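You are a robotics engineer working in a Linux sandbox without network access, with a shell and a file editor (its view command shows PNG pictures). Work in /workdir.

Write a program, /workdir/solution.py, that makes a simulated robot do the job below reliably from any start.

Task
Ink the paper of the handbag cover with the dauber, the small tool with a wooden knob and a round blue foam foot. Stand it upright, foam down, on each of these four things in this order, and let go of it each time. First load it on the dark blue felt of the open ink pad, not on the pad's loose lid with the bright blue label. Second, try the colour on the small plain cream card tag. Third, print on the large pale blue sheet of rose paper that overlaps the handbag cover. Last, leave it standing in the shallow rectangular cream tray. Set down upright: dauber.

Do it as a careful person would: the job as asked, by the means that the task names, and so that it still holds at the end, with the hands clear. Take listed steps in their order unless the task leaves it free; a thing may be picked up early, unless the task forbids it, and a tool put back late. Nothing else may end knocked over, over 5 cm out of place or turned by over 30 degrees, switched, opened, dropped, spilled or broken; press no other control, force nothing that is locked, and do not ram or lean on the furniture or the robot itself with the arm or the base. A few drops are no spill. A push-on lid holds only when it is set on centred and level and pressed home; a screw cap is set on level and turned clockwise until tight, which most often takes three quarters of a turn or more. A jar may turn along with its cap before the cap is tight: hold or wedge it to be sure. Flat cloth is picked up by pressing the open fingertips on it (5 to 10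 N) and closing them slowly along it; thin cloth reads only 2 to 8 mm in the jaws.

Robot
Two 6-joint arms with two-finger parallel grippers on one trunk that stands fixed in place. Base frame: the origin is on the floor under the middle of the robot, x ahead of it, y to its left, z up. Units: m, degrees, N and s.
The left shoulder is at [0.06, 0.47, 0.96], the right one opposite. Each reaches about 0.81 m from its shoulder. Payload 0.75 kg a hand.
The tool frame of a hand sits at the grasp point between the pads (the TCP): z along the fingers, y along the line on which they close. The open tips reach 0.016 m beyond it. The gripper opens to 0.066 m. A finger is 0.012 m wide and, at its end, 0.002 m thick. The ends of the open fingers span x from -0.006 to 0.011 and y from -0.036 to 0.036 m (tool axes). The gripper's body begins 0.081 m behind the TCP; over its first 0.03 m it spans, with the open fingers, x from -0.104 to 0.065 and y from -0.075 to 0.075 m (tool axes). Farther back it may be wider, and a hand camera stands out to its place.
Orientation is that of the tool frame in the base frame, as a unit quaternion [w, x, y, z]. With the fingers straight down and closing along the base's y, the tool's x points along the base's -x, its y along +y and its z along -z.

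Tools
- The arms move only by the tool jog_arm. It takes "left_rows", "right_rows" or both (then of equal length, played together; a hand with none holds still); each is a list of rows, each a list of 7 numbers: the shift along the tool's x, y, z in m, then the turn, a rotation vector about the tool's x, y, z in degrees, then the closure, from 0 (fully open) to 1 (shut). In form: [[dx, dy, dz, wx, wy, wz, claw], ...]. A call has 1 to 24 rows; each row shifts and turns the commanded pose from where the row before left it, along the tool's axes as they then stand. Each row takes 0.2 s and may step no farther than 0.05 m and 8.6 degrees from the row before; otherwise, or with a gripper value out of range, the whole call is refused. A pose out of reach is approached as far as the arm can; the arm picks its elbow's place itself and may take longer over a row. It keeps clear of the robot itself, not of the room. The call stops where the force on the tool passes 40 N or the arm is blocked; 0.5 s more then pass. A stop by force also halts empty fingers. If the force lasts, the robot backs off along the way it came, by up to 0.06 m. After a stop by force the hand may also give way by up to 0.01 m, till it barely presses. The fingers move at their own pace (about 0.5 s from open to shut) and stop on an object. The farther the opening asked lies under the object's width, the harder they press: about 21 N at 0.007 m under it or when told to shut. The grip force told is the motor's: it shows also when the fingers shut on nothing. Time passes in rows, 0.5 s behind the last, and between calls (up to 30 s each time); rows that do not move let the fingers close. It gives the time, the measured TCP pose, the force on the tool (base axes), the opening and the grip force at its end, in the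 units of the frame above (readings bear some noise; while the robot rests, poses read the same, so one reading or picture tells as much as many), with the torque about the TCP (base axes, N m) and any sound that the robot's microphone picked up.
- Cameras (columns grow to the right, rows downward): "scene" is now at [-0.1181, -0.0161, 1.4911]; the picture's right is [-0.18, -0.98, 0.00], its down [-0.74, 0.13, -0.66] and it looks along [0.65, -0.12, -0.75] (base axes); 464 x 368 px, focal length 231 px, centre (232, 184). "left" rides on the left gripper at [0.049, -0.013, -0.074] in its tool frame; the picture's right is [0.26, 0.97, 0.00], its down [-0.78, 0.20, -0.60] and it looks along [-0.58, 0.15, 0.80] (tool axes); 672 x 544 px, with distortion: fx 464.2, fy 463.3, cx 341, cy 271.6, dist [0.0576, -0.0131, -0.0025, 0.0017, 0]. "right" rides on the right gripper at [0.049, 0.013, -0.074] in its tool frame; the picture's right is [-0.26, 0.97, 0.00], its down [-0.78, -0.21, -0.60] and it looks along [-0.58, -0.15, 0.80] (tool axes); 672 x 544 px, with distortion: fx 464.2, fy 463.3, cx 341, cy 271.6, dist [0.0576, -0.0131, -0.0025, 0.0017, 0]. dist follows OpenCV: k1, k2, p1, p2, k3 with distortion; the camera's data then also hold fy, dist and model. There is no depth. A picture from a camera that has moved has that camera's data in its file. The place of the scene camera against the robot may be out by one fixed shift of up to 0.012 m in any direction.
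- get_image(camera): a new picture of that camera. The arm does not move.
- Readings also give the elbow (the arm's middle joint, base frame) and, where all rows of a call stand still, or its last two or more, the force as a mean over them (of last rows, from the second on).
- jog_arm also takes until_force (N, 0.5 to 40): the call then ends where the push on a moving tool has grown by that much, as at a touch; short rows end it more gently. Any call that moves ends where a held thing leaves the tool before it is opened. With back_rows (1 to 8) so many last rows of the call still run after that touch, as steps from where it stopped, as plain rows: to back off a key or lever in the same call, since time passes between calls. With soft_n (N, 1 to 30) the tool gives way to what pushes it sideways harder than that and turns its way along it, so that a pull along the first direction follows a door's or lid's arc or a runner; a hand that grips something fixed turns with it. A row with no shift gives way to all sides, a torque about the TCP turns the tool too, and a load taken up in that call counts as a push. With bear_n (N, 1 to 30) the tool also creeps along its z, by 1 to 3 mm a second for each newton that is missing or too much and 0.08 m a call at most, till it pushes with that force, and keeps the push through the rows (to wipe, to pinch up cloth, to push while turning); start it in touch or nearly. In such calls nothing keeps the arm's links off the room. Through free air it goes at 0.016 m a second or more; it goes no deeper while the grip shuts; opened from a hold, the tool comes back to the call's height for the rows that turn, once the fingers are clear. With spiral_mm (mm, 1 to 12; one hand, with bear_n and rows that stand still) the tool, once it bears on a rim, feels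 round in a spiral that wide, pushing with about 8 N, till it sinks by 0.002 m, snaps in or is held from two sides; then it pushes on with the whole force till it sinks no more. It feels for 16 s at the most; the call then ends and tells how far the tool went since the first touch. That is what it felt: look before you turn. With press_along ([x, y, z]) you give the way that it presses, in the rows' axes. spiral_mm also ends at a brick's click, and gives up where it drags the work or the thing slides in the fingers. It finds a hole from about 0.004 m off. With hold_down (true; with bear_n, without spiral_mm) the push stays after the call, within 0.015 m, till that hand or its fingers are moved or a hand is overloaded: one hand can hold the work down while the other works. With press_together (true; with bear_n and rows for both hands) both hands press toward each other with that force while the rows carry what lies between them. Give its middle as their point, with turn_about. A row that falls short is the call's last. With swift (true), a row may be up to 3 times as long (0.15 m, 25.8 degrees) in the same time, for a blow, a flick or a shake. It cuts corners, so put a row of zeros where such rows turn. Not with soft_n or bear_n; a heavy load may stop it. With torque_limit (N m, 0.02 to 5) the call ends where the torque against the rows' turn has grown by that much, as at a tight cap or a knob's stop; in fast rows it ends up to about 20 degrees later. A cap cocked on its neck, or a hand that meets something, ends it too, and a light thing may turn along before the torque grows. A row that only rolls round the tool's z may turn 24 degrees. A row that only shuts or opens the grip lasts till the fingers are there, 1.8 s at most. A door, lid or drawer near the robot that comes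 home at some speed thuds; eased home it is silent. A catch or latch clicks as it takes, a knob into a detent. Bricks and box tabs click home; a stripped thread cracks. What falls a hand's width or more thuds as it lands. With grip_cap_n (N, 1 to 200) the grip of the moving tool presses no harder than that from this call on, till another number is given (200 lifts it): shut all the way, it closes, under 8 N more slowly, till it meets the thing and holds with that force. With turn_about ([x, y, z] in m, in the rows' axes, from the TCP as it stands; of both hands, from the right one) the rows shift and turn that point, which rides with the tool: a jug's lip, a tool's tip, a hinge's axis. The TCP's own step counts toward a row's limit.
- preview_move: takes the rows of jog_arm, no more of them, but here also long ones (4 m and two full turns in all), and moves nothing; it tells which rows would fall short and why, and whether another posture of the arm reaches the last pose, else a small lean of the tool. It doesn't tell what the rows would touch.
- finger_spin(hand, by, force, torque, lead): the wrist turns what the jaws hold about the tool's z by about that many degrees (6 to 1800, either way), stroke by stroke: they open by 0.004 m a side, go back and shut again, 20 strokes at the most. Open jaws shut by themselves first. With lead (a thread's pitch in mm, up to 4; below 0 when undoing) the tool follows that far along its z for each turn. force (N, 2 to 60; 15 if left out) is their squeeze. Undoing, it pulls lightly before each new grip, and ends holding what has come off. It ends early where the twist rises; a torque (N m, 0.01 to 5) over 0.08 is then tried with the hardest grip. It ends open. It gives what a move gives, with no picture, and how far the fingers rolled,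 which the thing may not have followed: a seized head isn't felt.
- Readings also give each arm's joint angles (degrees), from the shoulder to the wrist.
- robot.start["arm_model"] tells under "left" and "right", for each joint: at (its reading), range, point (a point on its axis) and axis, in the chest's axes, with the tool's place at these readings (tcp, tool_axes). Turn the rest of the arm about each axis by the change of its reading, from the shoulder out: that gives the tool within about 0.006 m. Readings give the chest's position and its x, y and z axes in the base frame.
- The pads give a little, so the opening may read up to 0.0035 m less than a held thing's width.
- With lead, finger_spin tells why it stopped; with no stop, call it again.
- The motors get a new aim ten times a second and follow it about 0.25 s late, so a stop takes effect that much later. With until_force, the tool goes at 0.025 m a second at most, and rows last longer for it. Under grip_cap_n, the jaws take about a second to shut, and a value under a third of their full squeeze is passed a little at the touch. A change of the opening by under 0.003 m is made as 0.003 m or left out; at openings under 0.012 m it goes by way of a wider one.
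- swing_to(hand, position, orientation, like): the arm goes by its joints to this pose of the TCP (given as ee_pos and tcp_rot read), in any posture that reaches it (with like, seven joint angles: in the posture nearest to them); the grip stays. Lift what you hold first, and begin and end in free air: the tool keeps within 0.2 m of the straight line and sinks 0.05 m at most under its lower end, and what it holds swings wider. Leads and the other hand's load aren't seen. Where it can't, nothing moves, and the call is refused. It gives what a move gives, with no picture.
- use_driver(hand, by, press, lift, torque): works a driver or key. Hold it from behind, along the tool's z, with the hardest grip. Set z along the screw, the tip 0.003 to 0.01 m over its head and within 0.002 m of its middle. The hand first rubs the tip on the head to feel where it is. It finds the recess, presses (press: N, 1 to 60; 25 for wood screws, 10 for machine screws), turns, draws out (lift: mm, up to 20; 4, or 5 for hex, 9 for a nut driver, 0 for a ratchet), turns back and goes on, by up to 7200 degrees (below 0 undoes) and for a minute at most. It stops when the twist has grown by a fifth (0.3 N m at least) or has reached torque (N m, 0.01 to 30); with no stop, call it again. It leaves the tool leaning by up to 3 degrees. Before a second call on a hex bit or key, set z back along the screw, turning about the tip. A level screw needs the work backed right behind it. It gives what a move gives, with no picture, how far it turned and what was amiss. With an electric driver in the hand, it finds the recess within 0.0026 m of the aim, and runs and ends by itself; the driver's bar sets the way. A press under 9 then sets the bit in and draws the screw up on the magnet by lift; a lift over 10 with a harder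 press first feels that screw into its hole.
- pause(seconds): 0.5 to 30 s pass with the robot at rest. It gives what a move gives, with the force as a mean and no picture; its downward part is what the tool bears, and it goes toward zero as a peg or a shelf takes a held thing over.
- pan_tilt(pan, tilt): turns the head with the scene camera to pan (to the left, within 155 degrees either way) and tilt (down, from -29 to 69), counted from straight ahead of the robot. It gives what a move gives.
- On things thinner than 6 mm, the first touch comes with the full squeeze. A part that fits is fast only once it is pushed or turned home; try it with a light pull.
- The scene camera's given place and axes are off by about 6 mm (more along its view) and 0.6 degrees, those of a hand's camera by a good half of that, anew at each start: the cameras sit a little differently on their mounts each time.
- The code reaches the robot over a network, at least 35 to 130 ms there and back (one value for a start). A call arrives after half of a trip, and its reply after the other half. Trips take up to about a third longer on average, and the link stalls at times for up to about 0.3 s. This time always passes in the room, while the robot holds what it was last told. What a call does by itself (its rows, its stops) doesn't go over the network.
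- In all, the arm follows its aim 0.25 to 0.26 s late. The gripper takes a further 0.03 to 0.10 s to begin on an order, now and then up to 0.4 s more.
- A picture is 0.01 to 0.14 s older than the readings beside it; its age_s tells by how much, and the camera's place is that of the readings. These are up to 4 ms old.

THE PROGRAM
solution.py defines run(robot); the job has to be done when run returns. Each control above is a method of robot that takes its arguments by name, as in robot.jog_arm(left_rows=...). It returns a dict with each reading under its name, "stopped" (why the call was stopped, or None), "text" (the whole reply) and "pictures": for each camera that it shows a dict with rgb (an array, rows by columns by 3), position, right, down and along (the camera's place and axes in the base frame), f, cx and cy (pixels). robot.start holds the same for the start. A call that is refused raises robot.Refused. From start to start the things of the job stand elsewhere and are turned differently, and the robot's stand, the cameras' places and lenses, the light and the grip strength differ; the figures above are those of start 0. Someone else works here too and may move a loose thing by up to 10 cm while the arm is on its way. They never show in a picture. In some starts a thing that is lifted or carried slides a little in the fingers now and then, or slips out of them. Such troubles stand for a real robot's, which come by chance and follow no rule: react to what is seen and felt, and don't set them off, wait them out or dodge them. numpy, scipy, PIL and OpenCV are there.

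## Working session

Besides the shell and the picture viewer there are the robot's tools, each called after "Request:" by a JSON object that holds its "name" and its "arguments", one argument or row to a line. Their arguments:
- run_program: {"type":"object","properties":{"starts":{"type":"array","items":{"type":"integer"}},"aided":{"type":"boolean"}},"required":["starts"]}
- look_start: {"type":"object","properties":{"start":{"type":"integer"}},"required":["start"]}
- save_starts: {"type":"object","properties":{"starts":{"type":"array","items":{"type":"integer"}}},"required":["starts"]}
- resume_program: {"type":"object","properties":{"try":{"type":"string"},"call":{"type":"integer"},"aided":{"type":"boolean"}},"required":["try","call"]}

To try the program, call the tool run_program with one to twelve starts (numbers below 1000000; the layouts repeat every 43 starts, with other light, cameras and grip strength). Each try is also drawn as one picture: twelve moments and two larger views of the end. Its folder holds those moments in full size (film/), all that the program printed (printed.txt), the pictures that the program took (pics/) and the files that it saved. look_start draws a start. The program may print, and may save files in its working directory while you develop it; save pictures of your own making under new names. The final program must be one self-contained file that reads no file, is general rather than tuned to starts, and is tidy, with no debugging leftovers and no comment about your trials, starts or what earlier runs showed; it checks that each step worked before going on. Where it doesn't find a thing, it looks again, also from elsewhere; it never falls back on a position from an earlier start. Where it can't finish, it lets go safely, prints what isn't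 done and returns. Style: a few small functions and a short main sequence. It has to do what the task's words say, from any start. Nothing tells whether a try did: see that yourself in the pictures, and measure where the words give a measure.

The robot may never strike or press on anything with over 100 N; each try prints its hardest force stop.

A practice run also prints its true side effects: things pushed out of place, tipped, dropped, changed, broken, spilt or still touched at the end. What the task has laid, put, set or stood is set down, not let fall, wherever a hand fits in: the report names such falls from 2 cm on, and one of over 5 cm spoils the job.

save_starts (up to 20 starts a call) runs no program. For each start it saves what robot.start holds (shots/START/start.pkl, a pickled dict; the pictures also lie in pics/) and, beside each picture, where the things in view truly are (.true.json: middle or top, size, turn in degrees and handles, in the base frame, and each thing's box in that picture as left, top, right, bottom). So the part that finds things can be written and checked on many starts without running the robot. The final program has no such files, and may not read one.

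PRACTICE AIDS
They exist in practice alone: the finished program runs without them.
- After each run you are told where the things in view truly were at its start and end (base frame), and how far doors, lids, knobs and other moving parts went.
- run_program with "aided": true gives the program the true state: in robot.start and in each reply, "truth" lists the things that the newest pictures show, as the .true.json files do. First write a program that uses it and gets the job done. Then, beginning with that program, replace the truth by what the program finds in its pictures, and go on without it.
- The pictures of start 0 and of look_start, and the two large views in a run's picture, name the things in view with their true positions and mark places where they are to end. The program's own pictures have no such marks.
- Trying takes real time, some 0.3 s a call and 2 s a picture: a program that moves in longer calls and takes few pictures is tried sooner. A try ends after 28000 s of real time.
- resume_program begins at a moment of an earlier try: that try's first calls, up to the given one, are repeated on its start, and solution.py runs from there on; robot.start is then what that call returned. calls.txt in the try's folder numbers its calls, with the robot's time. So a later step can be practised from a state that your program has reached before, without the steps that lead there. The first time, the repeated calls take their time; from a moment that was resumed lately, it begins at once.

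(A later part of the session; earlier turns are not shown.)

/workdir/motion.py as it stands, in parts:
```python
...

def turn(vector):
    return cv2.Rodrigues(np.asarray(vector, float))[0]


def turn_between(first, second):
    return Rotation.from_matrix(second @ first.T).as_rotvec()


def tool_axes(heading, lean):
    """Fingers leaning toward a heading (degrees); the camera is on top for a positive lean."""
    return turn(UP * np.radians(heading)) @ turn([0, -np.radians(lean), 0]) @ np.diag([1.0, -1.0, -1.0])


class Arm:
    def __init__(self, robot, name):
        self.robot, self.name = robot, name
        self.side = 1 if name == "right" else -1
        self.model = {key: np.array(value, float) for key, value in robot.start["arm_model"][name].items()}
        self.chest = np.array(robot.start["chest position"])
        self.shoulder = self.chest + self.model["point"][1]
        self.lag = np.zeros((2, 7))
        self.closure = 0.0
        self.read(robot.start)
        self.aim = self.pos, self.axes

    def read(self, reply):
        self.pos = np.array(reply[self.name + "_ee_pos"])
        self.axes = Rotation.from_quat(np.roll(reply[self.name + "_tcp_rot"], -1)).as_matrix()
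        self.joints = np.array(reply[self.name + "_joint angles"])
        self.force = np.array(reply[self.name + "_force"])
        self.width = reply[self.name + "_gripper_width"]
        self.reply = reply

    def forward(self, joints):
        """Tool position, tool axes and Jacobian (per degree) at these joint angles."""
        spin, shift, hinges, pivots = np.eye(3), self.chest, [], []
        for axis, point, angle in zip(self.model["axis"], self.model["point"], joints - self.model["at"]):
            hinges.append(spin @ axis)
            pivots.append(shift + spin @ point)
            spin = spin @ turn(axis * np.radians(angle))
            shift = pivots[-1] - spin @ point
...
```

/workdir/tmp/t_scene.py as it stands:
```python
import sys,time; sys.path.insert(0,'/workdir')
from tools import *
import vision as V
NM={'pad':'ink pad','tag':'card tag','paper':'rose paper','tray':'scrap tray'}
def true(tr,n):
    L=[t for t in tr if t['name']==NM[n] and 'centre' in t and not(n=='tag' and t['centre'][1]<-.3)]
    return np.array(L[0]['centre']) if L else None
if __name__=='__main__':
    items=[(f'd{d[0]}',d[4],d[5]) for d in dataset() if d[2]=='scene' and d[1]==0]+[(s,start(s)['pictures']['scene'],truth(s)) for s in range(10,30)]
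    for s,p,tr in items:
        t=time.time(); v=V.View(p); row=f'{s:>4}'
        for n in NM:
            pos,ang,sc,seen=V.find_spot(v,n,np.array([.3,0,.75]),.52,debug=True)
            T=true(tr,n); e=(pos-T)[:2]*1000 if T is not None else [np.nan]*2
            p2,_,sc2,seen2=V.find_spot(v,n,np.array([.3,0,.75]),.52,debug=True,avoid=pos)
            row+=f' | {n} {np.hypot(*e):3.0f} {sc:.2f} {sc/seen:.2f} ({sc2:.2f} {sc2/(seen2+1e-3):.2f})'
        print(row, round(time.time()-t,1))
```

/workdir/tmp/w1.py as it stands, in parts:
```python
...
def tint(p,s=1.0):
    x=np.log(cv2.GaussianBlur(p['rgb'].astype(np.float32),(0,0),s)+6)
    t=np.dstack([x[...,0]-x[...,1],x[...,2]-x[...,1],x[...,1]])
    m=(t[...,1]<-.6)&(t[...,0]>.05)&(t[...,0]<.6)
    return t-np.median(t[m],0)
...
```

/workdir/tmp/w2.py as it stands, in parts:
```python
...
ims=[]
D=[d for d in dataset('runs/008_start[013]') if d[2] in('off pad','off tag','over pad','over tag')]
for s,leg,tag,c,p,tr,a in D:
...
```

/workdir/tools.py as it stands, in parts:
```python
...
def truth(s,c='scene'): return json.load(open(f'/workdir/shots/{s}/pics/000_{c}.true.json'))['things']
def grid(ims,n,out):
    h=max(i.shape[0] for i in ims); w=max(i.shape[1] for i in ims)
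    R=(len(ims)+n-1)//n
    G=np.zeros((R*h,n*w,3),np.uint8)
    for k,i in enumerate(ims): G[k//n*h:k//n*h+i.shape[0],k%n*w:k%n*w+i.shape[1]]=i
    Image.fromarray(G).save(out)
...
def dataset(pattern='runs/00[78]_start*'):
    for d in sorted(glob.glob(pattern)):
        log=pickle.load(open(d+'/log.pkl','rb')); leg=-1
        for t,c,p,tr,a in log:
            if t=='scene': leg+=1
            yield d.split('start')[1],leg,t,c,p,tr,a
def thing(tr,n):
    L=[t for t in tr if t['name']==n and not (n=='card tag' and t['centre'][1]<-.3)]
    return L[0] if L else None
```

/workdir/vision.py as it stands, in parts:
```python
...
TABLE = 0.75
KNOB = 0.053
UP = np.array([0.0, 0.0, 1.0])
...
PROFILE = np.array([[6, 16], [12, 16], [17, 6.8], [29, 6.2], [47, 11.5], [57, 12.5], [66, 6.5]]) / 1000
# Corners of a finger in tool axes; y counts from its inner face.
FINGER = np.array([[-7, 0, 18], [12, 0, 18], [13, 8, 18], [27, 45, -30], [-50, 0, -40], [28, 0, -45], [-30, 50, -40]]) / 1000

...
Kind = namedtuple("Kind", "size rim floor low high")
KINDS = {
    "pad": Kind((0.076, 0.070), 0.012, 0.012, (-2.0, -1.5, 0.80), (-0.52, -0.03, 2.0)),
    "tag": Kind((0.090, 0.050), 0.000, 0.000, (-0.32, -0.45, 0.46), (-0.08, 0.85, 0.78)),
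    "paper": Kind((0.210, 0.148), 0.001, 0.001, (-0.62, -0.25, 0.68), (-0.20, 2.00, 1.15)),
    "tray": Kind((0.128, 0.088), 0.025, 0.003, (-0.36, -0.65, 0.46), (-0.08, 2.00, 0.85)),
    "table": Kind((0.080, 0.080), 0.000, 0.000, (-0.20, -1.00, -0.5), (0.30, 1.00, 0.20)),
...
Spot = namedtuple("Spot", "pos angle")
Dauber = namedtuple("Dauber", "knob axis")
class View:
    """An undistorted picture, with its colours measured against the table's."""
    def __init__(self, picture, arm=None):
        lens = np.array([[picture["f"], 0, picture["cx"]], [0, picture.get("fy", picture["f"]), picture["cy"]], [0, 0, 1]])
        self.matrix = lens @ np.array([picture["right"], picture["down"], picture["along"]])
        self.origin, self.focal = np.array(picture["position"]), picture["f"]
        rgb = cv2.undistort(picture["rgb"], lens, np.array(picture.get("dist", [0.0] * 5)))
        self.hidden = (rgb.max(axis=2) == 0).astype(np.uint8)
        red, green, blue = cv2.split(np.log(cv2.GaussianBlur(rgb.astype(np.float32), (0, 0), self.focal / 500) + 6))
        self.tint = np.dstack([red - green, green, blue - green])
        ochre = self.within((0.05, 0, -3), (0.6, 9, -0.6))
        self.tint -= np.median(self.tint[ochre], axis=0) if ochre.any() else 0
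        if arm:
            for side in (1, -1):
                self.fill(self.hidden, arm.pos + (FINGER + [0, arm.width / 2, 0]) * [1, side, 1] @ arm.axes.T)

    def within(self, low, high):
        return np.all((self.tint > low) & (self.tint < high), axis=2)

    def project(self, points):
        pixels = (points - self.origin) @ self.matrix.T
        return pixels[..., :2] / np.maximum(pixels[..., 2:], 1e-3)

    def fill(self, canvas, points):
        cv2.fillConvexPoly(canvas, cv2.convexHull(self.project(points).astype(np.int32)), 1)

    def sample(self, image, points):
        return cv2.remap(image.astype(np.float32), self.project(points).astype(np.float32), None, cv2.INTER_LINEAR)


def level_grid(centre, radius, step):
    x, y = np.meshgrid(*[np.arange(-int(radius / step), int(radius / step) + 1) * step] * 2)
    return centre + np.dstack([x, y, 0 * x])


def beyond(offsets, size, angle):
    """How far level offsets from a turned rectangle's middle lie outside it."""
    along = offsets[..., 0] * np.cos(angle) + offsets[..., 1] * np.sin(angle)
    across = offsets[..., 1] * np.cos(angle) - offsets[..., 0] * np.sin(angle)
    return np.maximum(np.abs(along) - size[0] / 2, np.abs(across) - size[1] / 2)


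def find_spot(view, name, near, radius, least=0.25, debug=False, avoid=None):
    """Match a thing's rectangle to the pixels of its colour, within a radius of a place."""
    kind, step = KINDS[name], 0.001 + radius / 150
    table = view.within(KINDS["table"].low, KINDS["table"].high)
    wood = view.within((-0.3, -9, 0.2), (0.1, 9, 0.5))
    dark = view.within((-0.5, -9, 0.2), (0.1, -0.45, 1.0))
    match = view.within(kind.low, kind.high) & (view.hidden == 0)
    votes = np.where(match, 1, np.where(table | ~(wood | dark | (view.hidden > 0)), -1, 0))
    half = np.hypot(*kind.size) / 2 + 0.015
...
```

View /workdir/tmp/a.png

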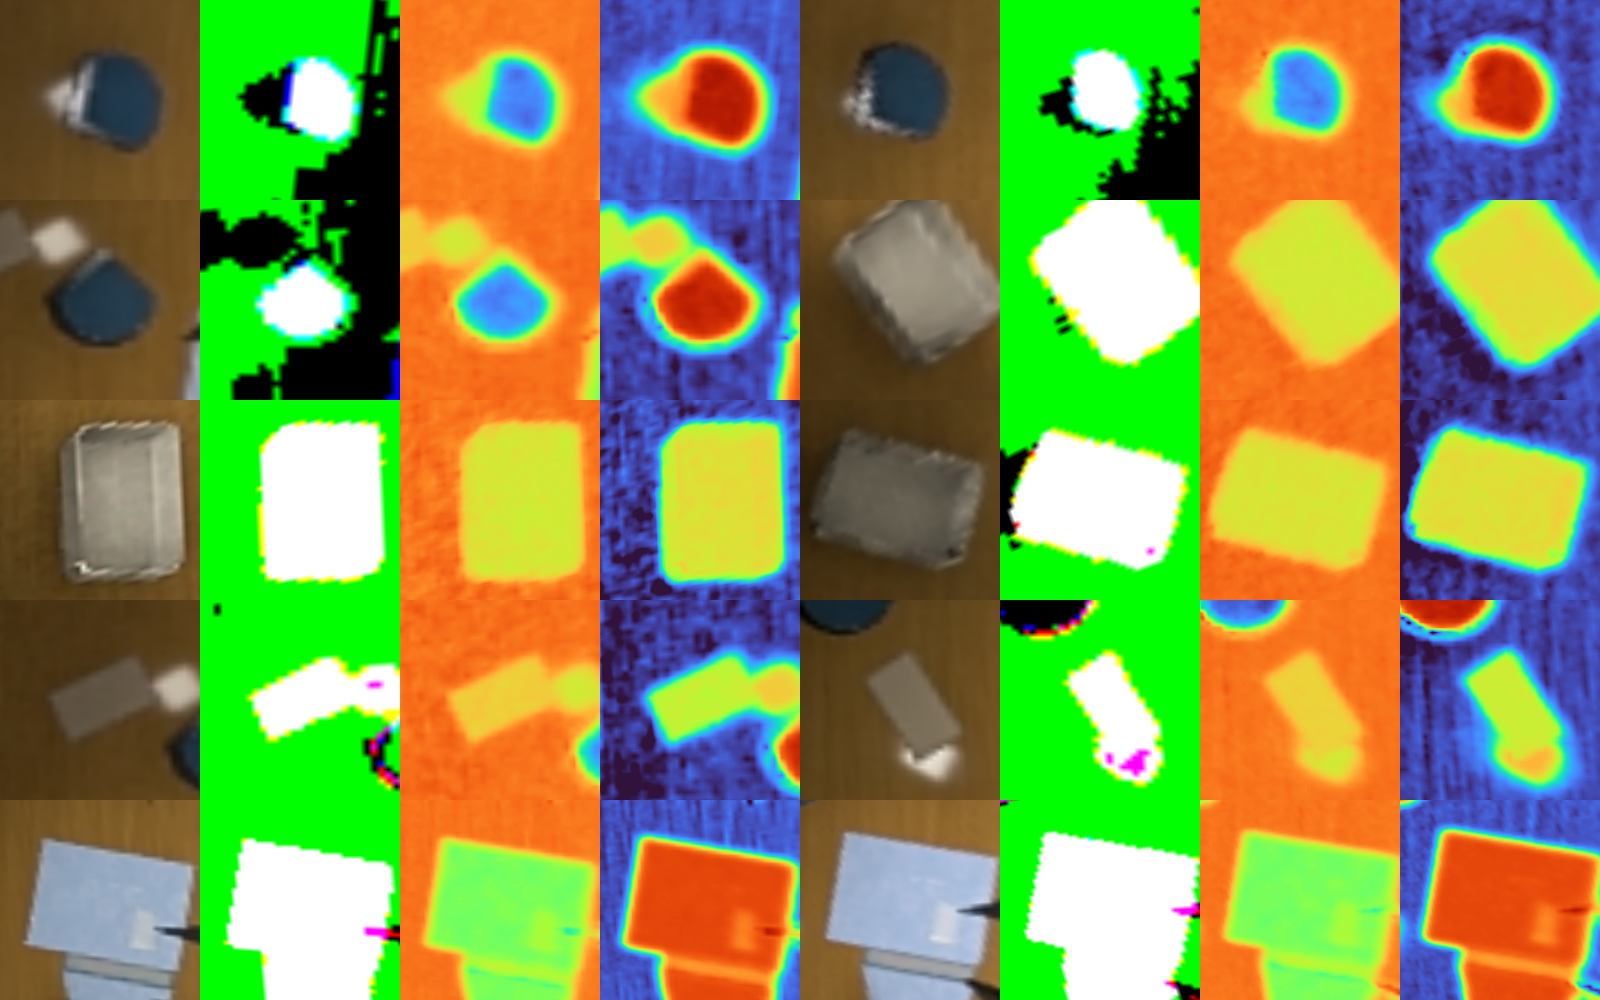

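```bash
cd /workdir; sed -i 's/(outside > 0.004) \& (outside < 0.014)/(outside > 0.008) \& (outside < 0.015)/; s/Kind((0.076, 0.070)/Kind((0.072, 0.064)/' vision.py; cat > tmp/t_hand.py <<'E'
import sys,time; sys.path.insert(0,'/workdir'); sys.path.insert(0,'/workdir/tmp')
from tools import *
import vision as V
from t_scene import true
from types import SimpleNamespace as NS
R={}
for s,leg,tag,c,p,tr,a in dataset():
    w=tag.split()
    if len(w)<2 or w[1]=='rest' or w[0]=='down': continue
    n=w[1]; T=true(tr,n); d=thing(tr,'ink dauber')
    if T is None or d is None: continue
    arm=NS(pos=a[0],axes=a[1],width=a[2]); v=V.View(p,arm)
    pos,ang,sc,seen=V.find_spot(v,n,a[0],.04,debug=True)
    e=(pos-T)[:2] if w[0]=='off' else ((pos-a[0])-(T-d['centre']))[:2]
    R.setdefault((n,w[0]),[]).append(f'{np.hypot(*e)*1000:2.0f} {sc:.2f}/{seen:.2f}')
for k,v in sorted(R.items()): print(k,' | '.join(v))
E
time python tmp/t_hand.py
```

```text
('pad', 'near') 11 0.13/0.19 |  8 0.07/0.15 |  9 0.12/0.18 |  2 0.16/0.19 |  7 0.13/0.16 |  8 0.08/0.12 |  4 0.08/0.12 | 10 0.13/0.15 |  8 0.07/0.15 |  2 0.18/0.20
('pad', 'off')  9 0.50/0.63 | 10 0.53/0.66 | 16 0.60/0.70 |  3 0.56/0.66 | 10 0.57/0.67 |  2 0.58/0.70 |  4 0.57/0.68 |  4 0.60/0.69 |  6 0.47/0.59 |  6 0.60/0.70
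('pad', 'over') 13 0.10/0.12 |  9 0.04/0.09 | 11 0.03/0.08 |  6 0.11/0.13 |  3 0.14/0.17 |  4 0.10/0.13 | 10 0.11/0.12 | 11 0.08/0.12 | 12 0.04/0.10 |  5 0.18/0.21
('paper', 'near')  5 0.26/0.28 |  3 0.23/0.27 |  7 0.25/0.27 |  7 0.26/0.27 |  6 0.24/0.29 |  3 0.25/0.26 |  8 0.24/0.26 | 12 0.26/0.29 |  7 0.27/0.29 |  3 0.25/0.29
('paper', 'off')  9 0.49/0.55 |  6 0.48/0.57 |  4 0.50/0.57 |  7 0.53/0.58 | 19 0.45/0.68 |  3 0.53/0.59 |  7 0.48/0.55 | 12 0.55/0.71 | 22 0.53/0.69 | 16 0.52/0.70
('paper', 'over')  6 0.28/0.30 |  3 0.22/0.25 |  8 0.27/0.30 |  7 0.30/0.31 |  3 0.24/0.28 |  3 0.24/0.27 |  9 0.24/0.26 | 12 0.30/0.32 |  8 0.21/0.24 |  3 0.23/0.27
('tag', 'near')  1 0.13/0.20 |  4 0.14/0.21 |  3 0.06/0.09 |  4 0.25/0.25 |  1 0.26/0.31 |  2 0.19/0.20 |  3 0.24/0.24 |  9 0.08/0.08 |  4 0.12/0.14 |  6 0.04/0.04
('tag', 'off')  6 0.70/0.76 |  6 0.59/0.76 |  2 0.69/0.72 |  9 0.78/0.79 | 11 0.70/0.76 |  4 0.76/0.76 |  8 0.70/0.70 |  7 0.73/0.74 |  6 0.69/0.71 |  7 0.77/0.77
('tag', 'over')  2 0.11/0.15 |  2 0.20/0.23 |  4 0.08/0.09 |  4 0.18/0.18 |  2 0.22/0.26 |  3 0.18/0.18 |  1 0.19/0.19 | 10 0.15/0.15 |  6 0.05/0.06 |  6 0.06/0.06
('tray', 'near')  3 0.38/0.41 |  6 0.31/0.38 |  4 0.36/0.36 |  9 0.25/0.27 | 15 0.30/0.36 |  6 0.35/0.37 |  1 0.25/0.27 | 25 0.20/0.30 | 15 0.11/0.20 |  9 0.43/0.44
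('tray', 'off')  8 0.73/0.83 |  6 0.68/0.75 |  5 0.69/0.73 |  5 0.61/0.64 | 27 0.63/0.67 |  6 0.78/0.79 |  2 0.69/0.70 |  2 0.67/0.67 | 11 0.57/0.66 | 10 0.91/0.92
('tray', 'over') 11 0.30/0.35 |  5 0.25/0.32 |  5 0.29/0.32 |  9 0.18/0.19 | 19 0.24/0.28 |  6 0.32/0.34 |  2 0.19/0.20 |  4 0.19/0.21 | 14 0.12/0.17 |  6 0.40/0.41
real	0m30.190s
user	0m30.297s
sys	0m0.368s
```

```bash
cd /workdir; cat > tmp/v2.py <<'E'
import sys,time; sys.path.insert(0,'/workdir'); sys.path.insert(0,'/workdir/tmp')
from tools import *
import vision as V
from t_scene import true
from types import SimpleNamespace as NS
def draw(im,v,pos,ang,size,col):
    c,s=np.cos(ang),np.sin(ang)
    P=np.array([[i*size[0]/2*c-j*size[1]/2*s,i*size[0]/2*s+j*size[1]/2*c,0] for i,j in((1,1),(1,-1),(-1,-1),(-1,1))])+pos
    cv2.polylines(im,[v.project(P).astype(np.int32)],True,col,2)
def und(p):
    K=np.array([[p['f'],0,p['cx']],[0,p.get('fy',p['f']),p['cy']],[0,0,1]])
    return cv2.undistort(p['rgb'],K,np.array(p.get('dist',[0.]*5)))
if __name__=='__main__':
    ims=[]
    for s,leg,tag,c,p,tr,a in dataset():
        if (s,tag) not in [('12','over tray'),('12','off tray'),('4','near tray'),('5','near tray'),('4','over tag'),('7','over tag'),('10','over pad'),('0','off pad')]: continue
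        n=tag.split()[1]
        arm=NS(pos=a[0],axes=a[1],width=a[2]); v=V.View(p,arm)
        pos,ang,sc,seen=V.find_spot(v,n,a[0],.04,debug=True)
        im=und(p); k=V.KINDS[n]
        m=v.within(k.low,k.high)&(v.hidden==0); im[m,1]=np.minimum(im[m,1].astype(int)+50,255)
        draw(im,v,pos,ang,k.size,(255,0,0)); cv2.putText(im,s+tag,(10,30),0,1,(255,255,255),2)
        ims.append(cv2.resize(im,None,fx=.6,fy=.6,interpolation=cv2.INTER_AREA))
    grid(ims,4,'tmp/a.png')
E
python tmp/v2.py
```

```text
(no output)
```

View /workdir/tmp/a.png

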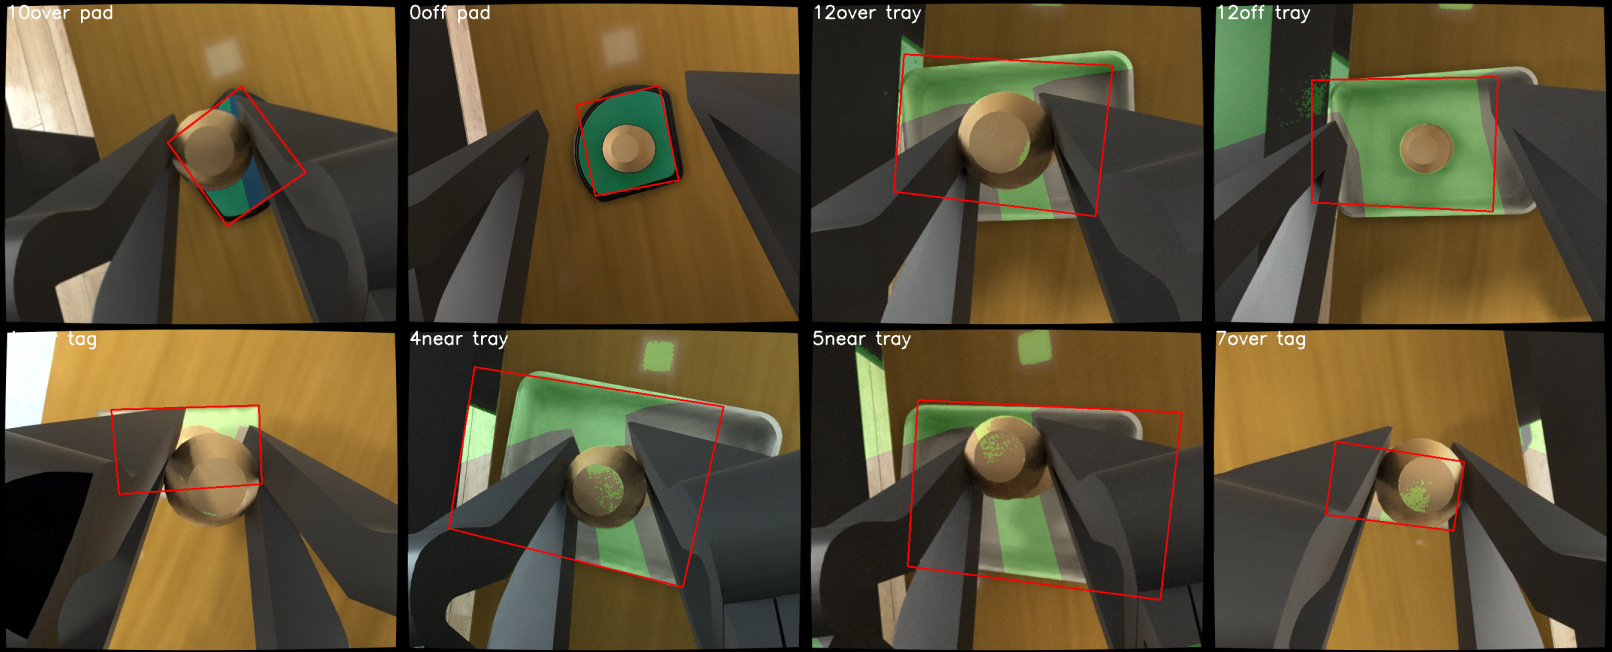

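```bash
cd /workdir; python - <<'E'
from tools import *
S={}
for s in range(30):
    for t in truth(s):
        if t['name'] in('scrap tray','ink pad','card tag','ink dauber') and 'centre' in t: S.setdefault(t['name'],set()).add(tuple(t['size']))
print(S)
rows={}
for s,leg,tag,c,p,tr,a in dataset():
    w=tag.split()[0]
    if w in('at','grip','over','near','down'):
        d=thing(tr,'ink dauber')
        rows.setdefault(s,{}).setdefault(leg,[]).append('%3.0f'%((d['centre'][2]+.02-a[0][2])*1000))
for s,v in rows.items(): print(s.rjust(2),' | '.join(' '.join(x) for x in v.values()))
E
```

```text
{'ink dauber': {(0.032, 0.032, 0.066)}, 'ink pad': {(0.098, 0.089, 0.012)}, 'card tag': {(0.05, 0.09, 0.0)}, 'scrap tray': {(0.13, 0.09, 0.025)}}
10  -0   2   4   3   4 |  -1   1   8   9  12 |   2   4  -5  -5  -4 |  -3  -2  -1  -1   0 |  -0   2   3   3   3
 9   2   2   2   2   2 |   4   6   3   2   3 |   1   2   5   4   5 |   3   4   4   4   5 |   3   4   7   8   9
 0   4   4   6   6   8 |  -2  -0   1  -0   1 |  -0   2   3   7   8 |  -1   1  -1  -1  -1 |  -2  -0   3   4   6
 1   0   3   4   4   5 |   2   4   7   7   9 |  -0   1  -3  -3  -3 |  -3  -2   0   1   1 |   1   4   4   4   6
12  -1   0   2   1   1 |  -2   0   1  -0  -0 |   1   4   5   4   4 |   2   4   3   2   4 |  -1  -0   0  -1  -2
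 2   1   2   0   1   1 |   1   3   2   1   2 |   3   5   9   8   8 |   3   5   4   4   5 |   6   7   8   8   9
 3   3   4   4   3   5 |  -1   1  -2  -2  -1 |   5   8  10  10  11 |  -1   2   2   2   1 |  -1  -0  -1  -1  -0
 4  -2   1   1   0   2 |  -5  -3  -1  -1  -1 |  -1   1   3   3   3 |   2   4   2   2   2 |  -1   2   1   1   2
 5  -4  -2   3   3   4 |   8  10  10  10  12 |   3   5   5   5   5 |   5   6   6   6   6 |   4   6  13  12  13
 7  -1   0  -3  -3  -3 |   1   4   3   3   4 |   1   3   3   3   3 |   1   4   4   4   4 |  -2  -0 -10 -10 -10
```

```bash
cd /workdir; cat > tmp/fm.py <<'E'
import sys,time; sys.path.insert(0,'/workdir'); sys.path.insert(0,'/workdir/tmp')
from tools import *
import vision as V
from v2 import und
from types import SimpleNamespace as NS
V.FINGER=np.array([[-6,0.5,17],[11,0.5,17],[11,5,17],[24,45,-35],[-50,0.5,-40],[28,0.5,-45],[-30,50,-40]])/1000
ims=[];edges=[]
for s,leg,tag,c,p,tr,a in dataset():
    if tag in('over pad','over tag') or (tag in('off pad','off tag') and s in '0137'):
        arm=NS(pos=a[0],axes=a[1],width=a[2]); v=V.View(p,arm)
        im=(255*(und(p)/255.)**.6).astype(np.uint8)
        cs,_=cv2.findContours(v.hidden,cv2.RETR_LIST,cv2.CHAIN_APPROX_SIMPLE); cv2.drawContours(im,cs,-1,(255,0,0),2)
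        ims.append(cv2.resize(im[60:400],None,fx=.55,fy=.55,interpolation=cv2.INTER_AREA))
    if tag in('off tray','off pad','off tag'):
        arm=NS(pos=a[0],axes=a[1],width=a[2]); v=V.View(p,arm)
        g=V.level_grid(np.r_[a[0][:2],.75],.25,.002); k=V.KINDS['table']
        t=v.sample(v.within(k.low,k.high)&(v.hidden==0),g)>.9
        t=cv2.morphologyEx(t.astype(np.uint8),cv2.MORPH_OPEN,np.ones((5,5)))>0
        fl=(v.sample(v.within((-.4,-.2,.4),(0,3,.9))&(v.hidden==0),g)>.9)&(g[...,0]<g[t][:,0].min())
        if fl.sum()>50: edges.append((s,round(g[t][:,0].min(),3),np.round(np.percentile(v.sample(v.tint,g)[fl],50,axis=0),2).tolist()))
grid(ims,4,'tmp/a.png')
for e in edges: print(e)
E
python tmp/fm.py
```

```text
('10', np.float64(0.233), [-0.18000000715255737, 0.7699999809265137, 0.6100000143051147])
('10', np.float64(0.247), [-0.28999999165534973, 0.6299999952316284, 0.75])
('10', np.float64(0.229), [-0.23999999463558197, 0.9100000262260437, 0.6800000071525574])
('9', np.float64(0.18), [-0.30000001192092896, -0.009999999776482582, 0.7799999713897705])
('9', np.float64(0.193), [-0.2199999988079071, 0.30000001192092896, 0.6499999761581421])
('0', np.float64(0.182), [-0.17000000178813934, 0.8100000023841858, 0.6399999856948853])
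('0', np.float64(0.181), [-0.20999999344348907, 0.49000000953674316, 0.6299999952316284])
('0', np.float64(0.187), [-0.23999999463558197, 1.0199999809265137, 0.7099999785423279])
('1', np.float64(0.222), [-0.23000000417232513, 0.8299999833106995, 0.7200000286102295])
('12', np.float64(0.176), [-0.30000001192092896, 0.1899999976158142, 0.7699999809265137])
('12', np.float64(0.176), [-0.20000000298023224, 0.5400000214576721, 0.6600000262260437])
('12', np.float64(0.162), [-0.30000001192092896, 0.1599999964237213, 0.7799999713897705])
('2', np.float64(0.18), [-0.2199999988079071, 0.800000011920929, 0.6700000166893005])
('2', np.float64(0.177), [-0.33000001311302185, 0.6200000047683716, 0.6800000071525574])
('2', np.float64(0.186), [-0.20000000298023224, 0.7699999809265137, 0.6399999856948853])
('3', np.float64(0.166), [-0.3100000023841858, 0.15000000596046448, 0.7900000214576721])
('4', np.float64(0.183), [-0.3100000023841858, 0.33000001311302185, 0.800000011920929])
('5', np.float64(0.186), [-0.3100000023841858, 0.30000001192092896, 0.7900000214576721])
('7', np.float64(0.171), [-0.3100000023841858, 0.15000000596046448, 0.7799999713897705])
('7', np.float64(0.177), [-0.2800000011920929, -0.009999999776482582, 0.7799999713897705])
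('7', np.float64(0.172), [-0.30000001192092896, 0.11999999731779099, 0.7599999904632568])
```

View /workdir/tmp/a.png

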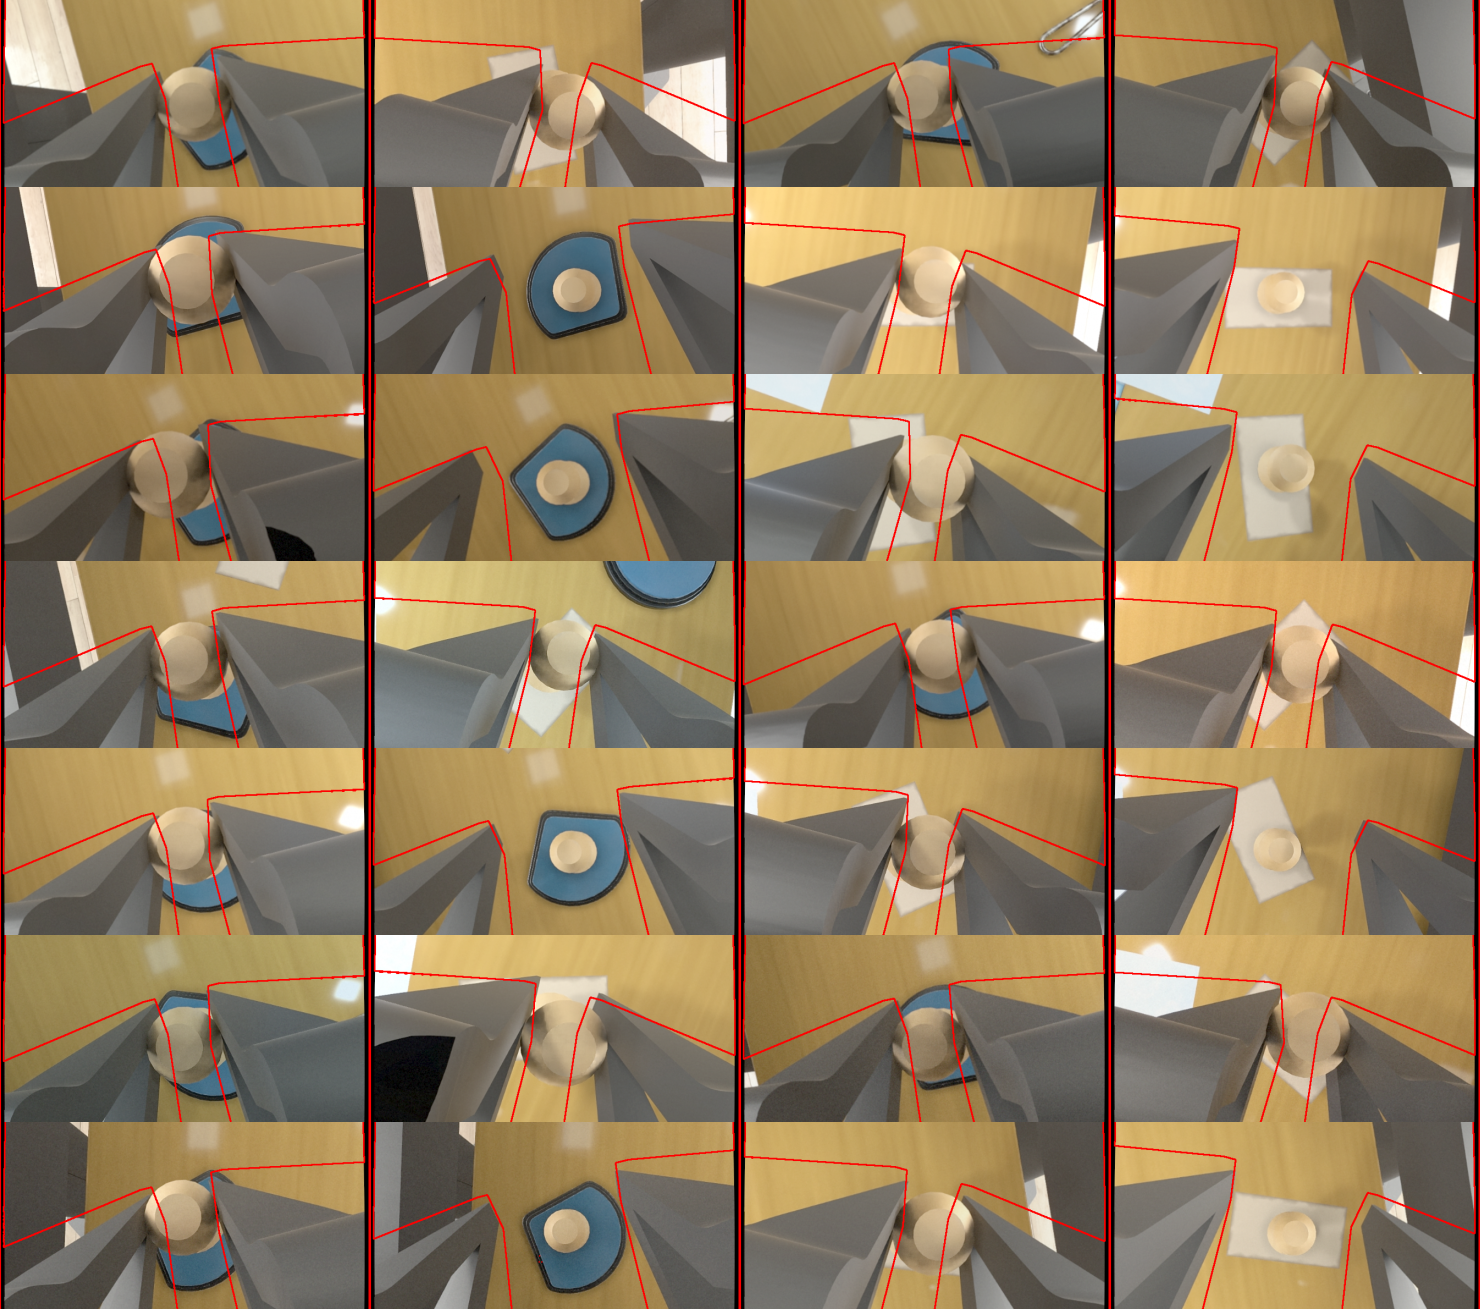

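```bash
cd /workdir; python - <<'E'
s=open('vision.py').read()
s=s[:s.index('def find_spot')]
s=s.replace('[[-7, 0, 18], [12, 0, 18], [13, 8, 18], [27, 45, -30], [-50, 0, -40], [28, 0, -45], [-30, 50, -40]]','[[-6, 0, 17], [11, 0, 17], [11, 5, 17], [24, 45, -35], [-50, 0, -40], [28, 0, -45], [-30, 50, -40]]')
s=s.replace('''# Corners of''','''RING = np.array([[np.cos(a), np.sin(a), 0] for a in np.radians(np.arange(0, 360, 10))])
# Corners of''')
s=s.replace('''[1, side, 1] @ arm.axes.T)
''','''[1, side, 1] @ arm.axes.T)
            if arm.width < 0.03:
                self.fill(self.hidden, arm.pos + 0.015 * RING)
''').replace('Kind((0.072, 0.064)','Kind((0.080, 0.072)')
s+='''def turn(vector):
    return cv2.Rodrigues(np.asarray(vector, float))[0]


def find_spot(view, name, near, radius, angles=np.radians(np.arange(0, 180, 6)), debug=False, avoid=None):
    """Match a thing's rectangle to the pixels of its colour, within a radius of a place."""
    kind, step = KINDS[name], 0.001 + radius / 150
    table = view.within(KINDS["table"].low, KINDS["table"].high)
    unsure = (view.hidden > 0) | view.within((-0.3, -9, 0.2), (0.1, 9, 0.5)) | view.within((-0.5, -9, 0.2), (0.1, -0.45, 1.0))
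    votes = np.where(view.within(kind.low, kind.high) & (view.hidden == 0), 1, np.where(unsure & ~table, 0, -1))
    half = np.hypot(*kind.size) / 2 + 0.02
    grid = level_grid(np.r_[near[:2], TABLE + kind.rim], radius + half, step)
    votes = view.sample(votes, grid)
    far = np.linalg.norm((grid - near)[..., :2], axis=2) / radius
    if avoid is not None:
        far = np.where(np.linalg.norm((grid - avoid)[..., :2], axis=2) < 0.05, 9, far)
    best = (-np.inf,)
    for angle in angles:
        outside = beyond(level_grid(0, half, step), kind.size, angle)
        inner = np.clip(0.5 - outside / 0.012, 0, 1)
        band = (outside > 0.010) & (outside < 0.017)
        score = (cv2.filter2D(votes, -1, inner) - cv2.filter2D(np.maximum(votes, 0), -1, 4.0 * band)) / inner.sum()
        ranked = np.where(far < 1, score - 0.05 * far ** 2, -np.inf)
        at = np.unravel_index(ranked.argmax(), ranked.shape)
        if ranked[at] > best[0]:
            best = ranked[at], grid[at], angle, score[at]
    _, pos, angle, score = best
    seen = np.abs(votes[beyond(grid - pos, kind.size, angle) < 0]).mean()
    if debug:
        return pos, angle, score, seen
    if score > max(0.25, 0.5 * seen):
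        return Spot(np.r_[pos[:2], TABLE + kind.floor], angle)


def rings(dauber):
    """The circles that bound the wooden part, one for each corner of its profile."""
    side = np.cross(dauber.axis, UP if abs(dauber.axis[2]) < 0.7 else [1, 0, 0])
    side /= np.linalg.norm(side)
    circle = RING[:, :2] @ [side, np.cross(dauber.axis, side)]
    return dauber.knob + (PROFILE[:, :1, None] - KNOB) * dauber.axis + PROFILE[:, 1:, None] * circle


def fit_dauber(view, wood, guess, debug=False):
    """Slide and tilt the dauber's outline onto the wood's edges; gives how crisp they are, and the pose."""
    middle = guess.knob - 0.015 * guess.axis
    reach = np.linalg.norm(middle - view.origin)
    zoom = reach / view.focal / 0.0004
    shift = 128 - zoom * view.project(middle)
    patch = cv2.warpAffine(wood, np.c_[zoom * np.eye(2), shift], (256, 256))
    ray = (guess.knob - view.origin) / (guess.knob - view.origin)[2]
    upright = guess.axis[2] > 0.7

    def pose(x):
        tilt = UP * x[3] * 3 + np.cross(guess.axis, UP) * x[4] if not upright else np.r_[x[3:], 0]
        return Dauber(guess.knob + 0.004 * np.r_[x[:2], 0] + 0.008 * x[2] * ray, turn(0.07 * tilt) @ guess.axis)

    def outline(x):
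        mask = np.zeros(patch.shape, np.uint8)
        pixels = ((zoom * view.project(rings(pose(x))) + shift) * 16).astype(np.int32)
        for k in range(len(pixels) - 1):
            cv2.fillConvexPoly(mask, cv2.convexHull(pixels[k:k + 2].reshape(-1, 2)), 1, shift=4)
        return mask

    x, blur = np.zeros(5), max(3.0, 1.5 * zoom)
    for evidence in ((patch - 0.5) / 3000, (patch - cv2.GaussianBlur(patch, (0, 0), blur)) / 150 / blur):
        def cost(x):
            return 0.004 * (x[2:] @ x[2:] - (not upright) * x[3] ** 2) - cv2.sumElems(evidence * outline(x))[0]
        x = minimize(cost, x, method="Nelder-Mead", options={"initial_simplex": np.vstack([x, x + np.eye(5)]), "xatol": 0.05, "fatol": 0.001}).x
    depth = cv2.distanceTransform(outline(x), cv2.DIST_L2, 3) - cv2.distanceTransform(1 - outline(x), cv2.DIST_L2, 3)
    inside, outside = patch[(depth > blur / 3) & (depth < blur)], patch[(depth < -blur / 3) & (depth > -blur)]
    return inside.mean() - outside.mean() - 0.01 * x[2:] @ x[2:], pose(x)


def woodness(view):
    return np.clip(1.2 - np.abs(view.tint[..., 2] - 0.38) / 0.25, 0, 1) * view.within((-0.3, -0.8, 0), (0.15, 9, 1)).astype(np.float32)


def seeds(view, wood, near, radius, count):
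    step = 0.002
    grid = level_grid(near, radius + 0.02, step)
    flat = view.sample(wood, grid)
    blob = cv2.GaussianBlur(flat, (0, 0), 0.006 / step) - cv2.GaussianBlur(flat, (0, 0), 0.018 / step)
    peaks = (blob == cv2.dilate(blob, np.ones((9, 9)))) & (blob > 0.12) & (np.linalg.norm(grid - near, axis=2) < radius)
    return grid[peaks][np.argsort(-blob[peaks])[:count]]
'''
open('vision.py','w').write(s)
E
cat > tmp/t_d.py <<'E'
import sys,time; sys.path.insert(0,'/workdir'); sys.path.insert(0,'/workdir/tmp')
from tools import *
import vision as V
from v2 import und
from types import SimpleNamespace as NS
def drawd(im,v,d,col):
    m=np.zeros(im.shape[:2],np.uint8); R=V.rings(d)
    for k in range(len(R)-1): v.fill(m,R[k:k+2].reshape(-1,3))
    cs,_=cv2.findContours(m,cv2.RETR_LIST,cv2.CHAIN_APPROX_NONE); cv2.drawContours(im,cs,-1,col,1)
if __name__=='__main__':
    ims=[];res=[]
    for s,leg,tag,c,p,tr,a in dataset():
        if not(tag in('hover',) or tag.startswith('off')): continue
        d=thing(tr,'ink dauber'); T=np.array(d['centre'])+[0,0,.02]
        t=time.time()
        v=V.View(p,NS(pos=a[0],axes=a[1],width=a[2])); w=V.woodness(v)
        fits=[V.fit_dauber(v,w,V.Dauber(k,V.UP)) for k in V.seeds(v,w,T,.13,5)]
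        good=[f for f in fits if np.linalg.norm((f[1].knob-T)[:2])<.025]; bad=[f[0] for f in fits if np.linalg.norm((f[1].knob-T)[:2])>=.025]
        if not good: print('miss',s,leg,tag); continue
        q,D=max(good,key=lambda f:f[0])
        res.append((q,max(bad+[0]),*((D.knob-T)*1000),np.degrees(np.arccos(D.axis[2])),time.time()-t))
        im=und(p); drawd(im,v,D,(255,0,0)); u=v.project(D.knob)
        im=cv2.getRectSubPix(im,(150,150),tuple(map(float,u))); cv2.putText(im,'%.2f %.2f z%.0f'%(q,res[-1][1],res[-1][4]),(2,12),0,.45,(255,255,255)); ims.append(im)
    res=np.array(res); print(np.round(np.percentile(res,[0,5,50,95,100],axis=0),2))
    grid(ims[:96],12,'tmp/a.png')
E
python tmp/t_d.py
```

```text
[[  0.47   0.    -9.87 -10.54 -15.09   0.1    0.06]
 [  0.51   0.    -6.78  -7.26  -9.58   0.21   0.07]
 [  0.82   0.08  -0.34   0.39  -0.06   2.05   0.15]
 [  0.96   0.19   5.83   5.9    9.93   5.11   0.23]
 [  0.97   0.32   8.33  11.25  12.62   8.12   0.27]]/workdir/vision.py:145: RuntimeWarning: Mean of empty slice.
  return inside.mean() - outside.mean() - 0.01 * x[2:] @ x[2:], pose(x)
numpy/_core/_methods.py:144: RuntimeWarning: invalid value encountered in divide
  ret = ret.dtype.type(ret / rcount)
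```

View /workdir/tmp/a.png

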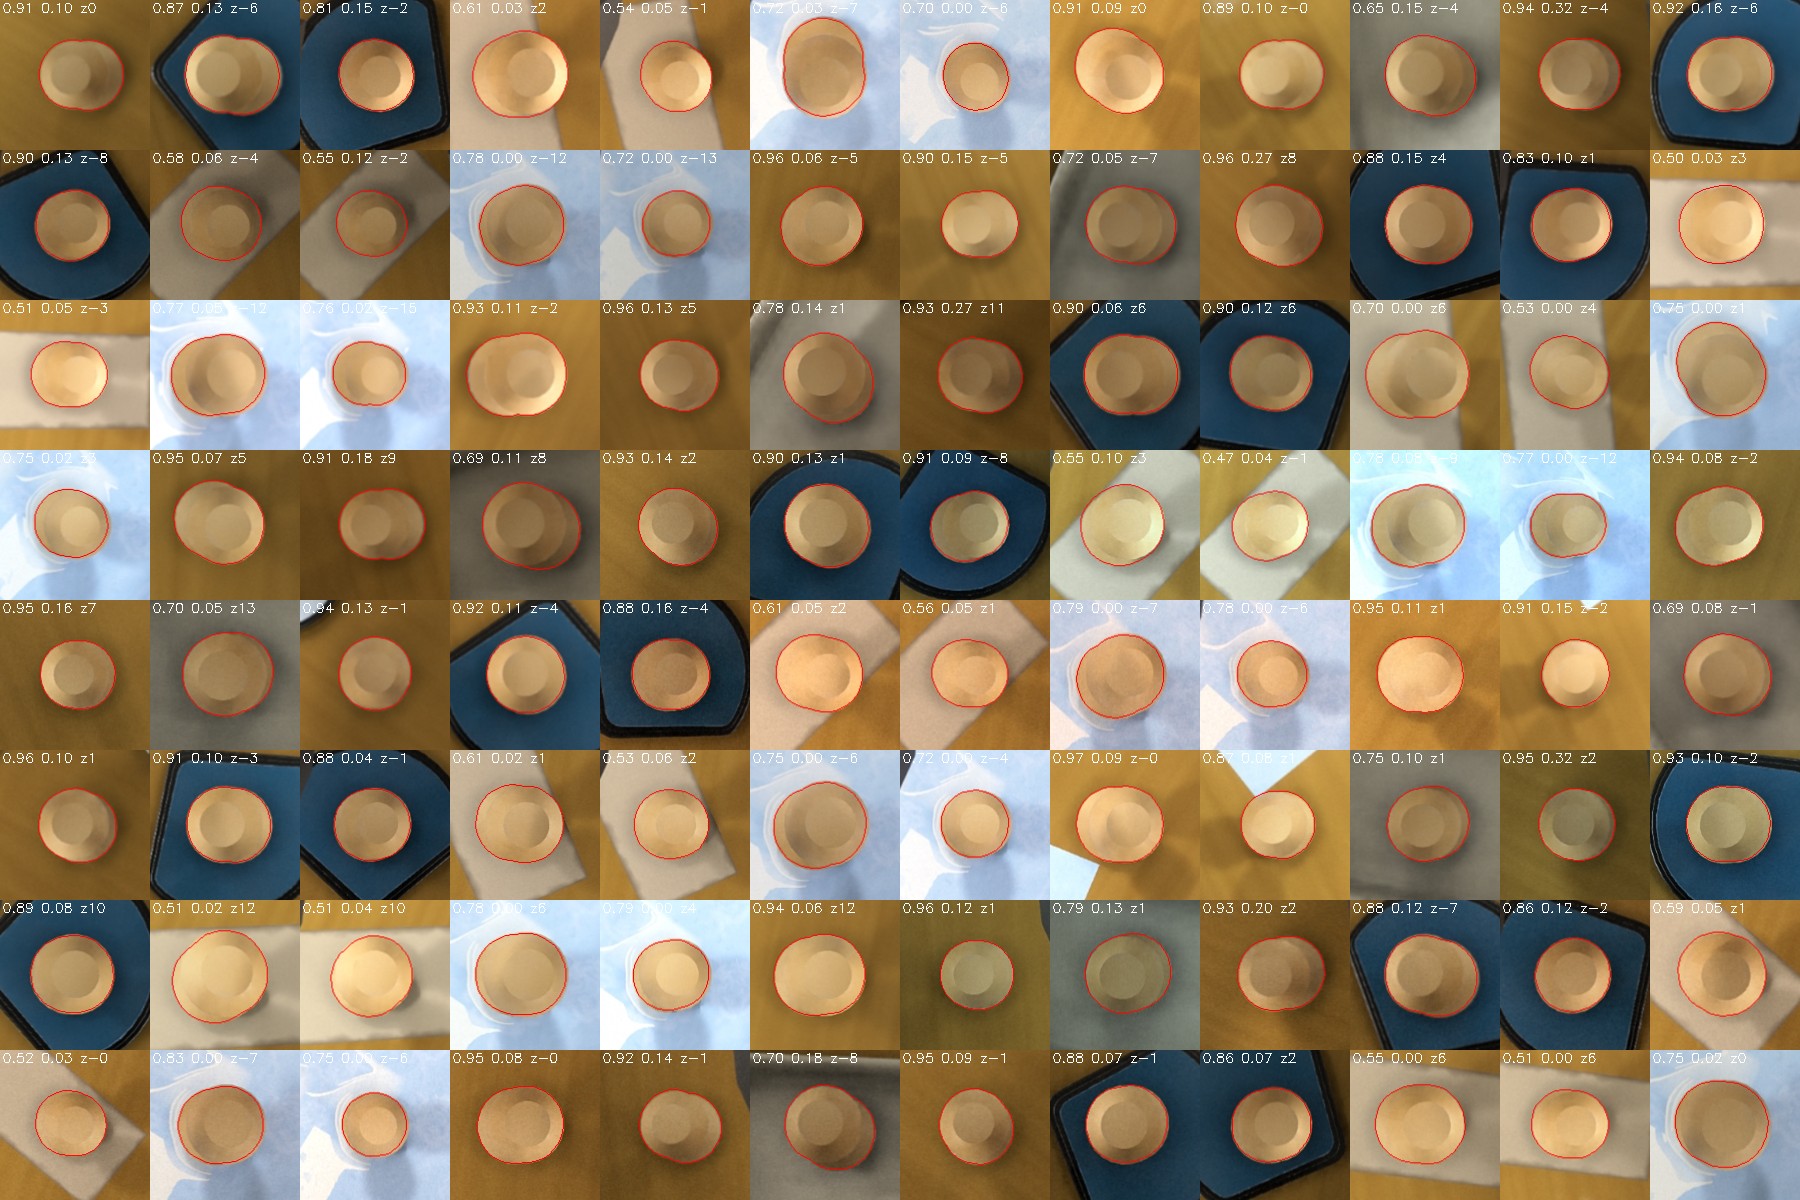

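```bash
cd /workdir; python - <<'E'
s=open('vision.py').read()
a=s.index('    x, blur = np.zeros(5)'); b=s.index('def seeds')
s=s[:a]+'''    x, blur = np.zeros(5), max(3.0, 1.5 * zoom)
    wood = np.clip((0.19 - patch) / 0.06, -1, 1)
    for evidence in (wood / 6000, (cv2.GaussianBlur(patch, (0, 0), blur) - patch) / 50 / blur):
        def cost(x):
            return 0.004 * (x[2:] @ x[2:] - (not upright) * x[3] ** 2) - cv2.sumElems(evidence * outline(x))[0]
        x = minimize(cost, x, method="Nelder-Mead", options={"initial_simplex": np.vstack([x, x + np.eye(5)]), "xatol": 0.05, "fatol": 0.001}).x
    mask = outline(x)
    if not mask.any():
        return 0, guess
    outward = -np.array(np.gradient(cv2.GaussianBlur(mask.astype(np.float32), (0, 0), 2)))
    rim = mask > cv2.erode(mask, None)
    rise = (np.gradient(cv2.GaussianBlur(patch, (0, 0), blur / 3)) * outward).sum(axis=0)[rim] / (np.hypot(*outward)[rim] + 1e-6)
    crisp = np.clip(rise * blur / 0.1, 0, 1).mean()
    return crisp * (wood[mask > 0] > 0).mean() - 0.01 * x[2:] @ x[2:], pose(x)


def woodness(view):
    return np.clip(np.abs(view.tint[..., 2] - 0.38) + 0.3 * ~view.within((-0.8, -1.0, -9), (0.3, 9, 9)), 0, 0.7).astype(np.float32)


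'''+s[b:]
s=s.replace("flat = view.sample(wood, grid)","flat = view.sample(wood < 0.17, grid)").replace("(256, 256))","(256, 256), borderValue=0.4)")
open('vision.py','w').write(s)
E
cat > tmp/t_d2.py <<'E'
import sys,time; sys.path.insert(0,'/workdir'); sys.path.insert(0,'/workdir/tmp')
from tools import *
import vision as V
from types import SimpleNamespace as NS
R={}
for s,leg,tag,c,p,tr,a in dataset():
    if not(tag in('hover','low','at')): continue
    d=thing(tr,'ink dauber'); T=np.array(d['centre'])+[0,0,.02]
    v=V.View(p,NS(pos=a[0],axes=a[1],width=a[2])); w=V.woodness(v)
    fits=[V.fit_dauber(v,w,V.Dauber(k,V.UP)) for k in V.seeds(v,w,T,.13,5)]
    good=[f for f in fits if np.linalg.norm((f[1].knob-T)[:2])<.025]; bad=[f[0] for f in fits if np.linalg.norm((f[1].knob-T)[:2])>=.025]
    if not good: print('miss',s,leg,tag); continue
    q,D=max(good,key=lambda f:f[0])
    R.setdefault((leg,tag),[]).append((q,max(bad+[0]),*((D.knob-T)*1000)))
for leg in range(5):
    A={t:np.array(R[leg,t]) for t in('hover','low','at')}
    print(leg,' | '.join(f"{t} q{A[t][:,0].min():.2f} f{A[t][:,1].max():.2f} z{A[t][:,4].mean():5.1f} d-at {np.round((A[t]-A['at'])[:,2:].std(0),1)}" for t in A))
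E
python tmp/t_d2.py
```

```text
0 hover q0.96 f0.47 z  3.3 d-at [3.7 3.4 1.2] | low q0.97 f0.43 z  1.7 d-at [1.9 1.7 0.6] | at q0.95 f0.18 z  1.2 d-at [0. 0. 0.]
1 hover q0.91 f0.13 z  5.2 d-at [3.1 3.8 2. ] | low q0.90 f0.00 z  3.2 d-at [1.4 1.8 1.5] | at q0.93 f0.00 z  2.0 d-at [0. 0. 0.]
2 hover q0.87 f0.09 z  1.8 d-at [3.1 4.6 2.8] | low q0.90 f0.03 z  1.0 d-at [1.2 1.7 0.9] | at q0.90 f0.00 z  1.3 d-at [0. 0. 0.]
3 hover q0.90 f0.01 z -1.8 d-at [2.6 5.5 3.4] | low q0.89 f0.00 z -1.6 d-at [0.9 2.1 0.9] | at q0.84 f0.00 z -0.1 d-at [0. 0. 0.]
4 hover q0.96 f0.35 z  2.8 d-at [4.7 3.2 2.2] | low q0.95 f0.17 z  1.4 d-at [2.1 1.4 0.9] | at q0.91 f0.05 z  0.8 d-at [0. 0. 0.]
```

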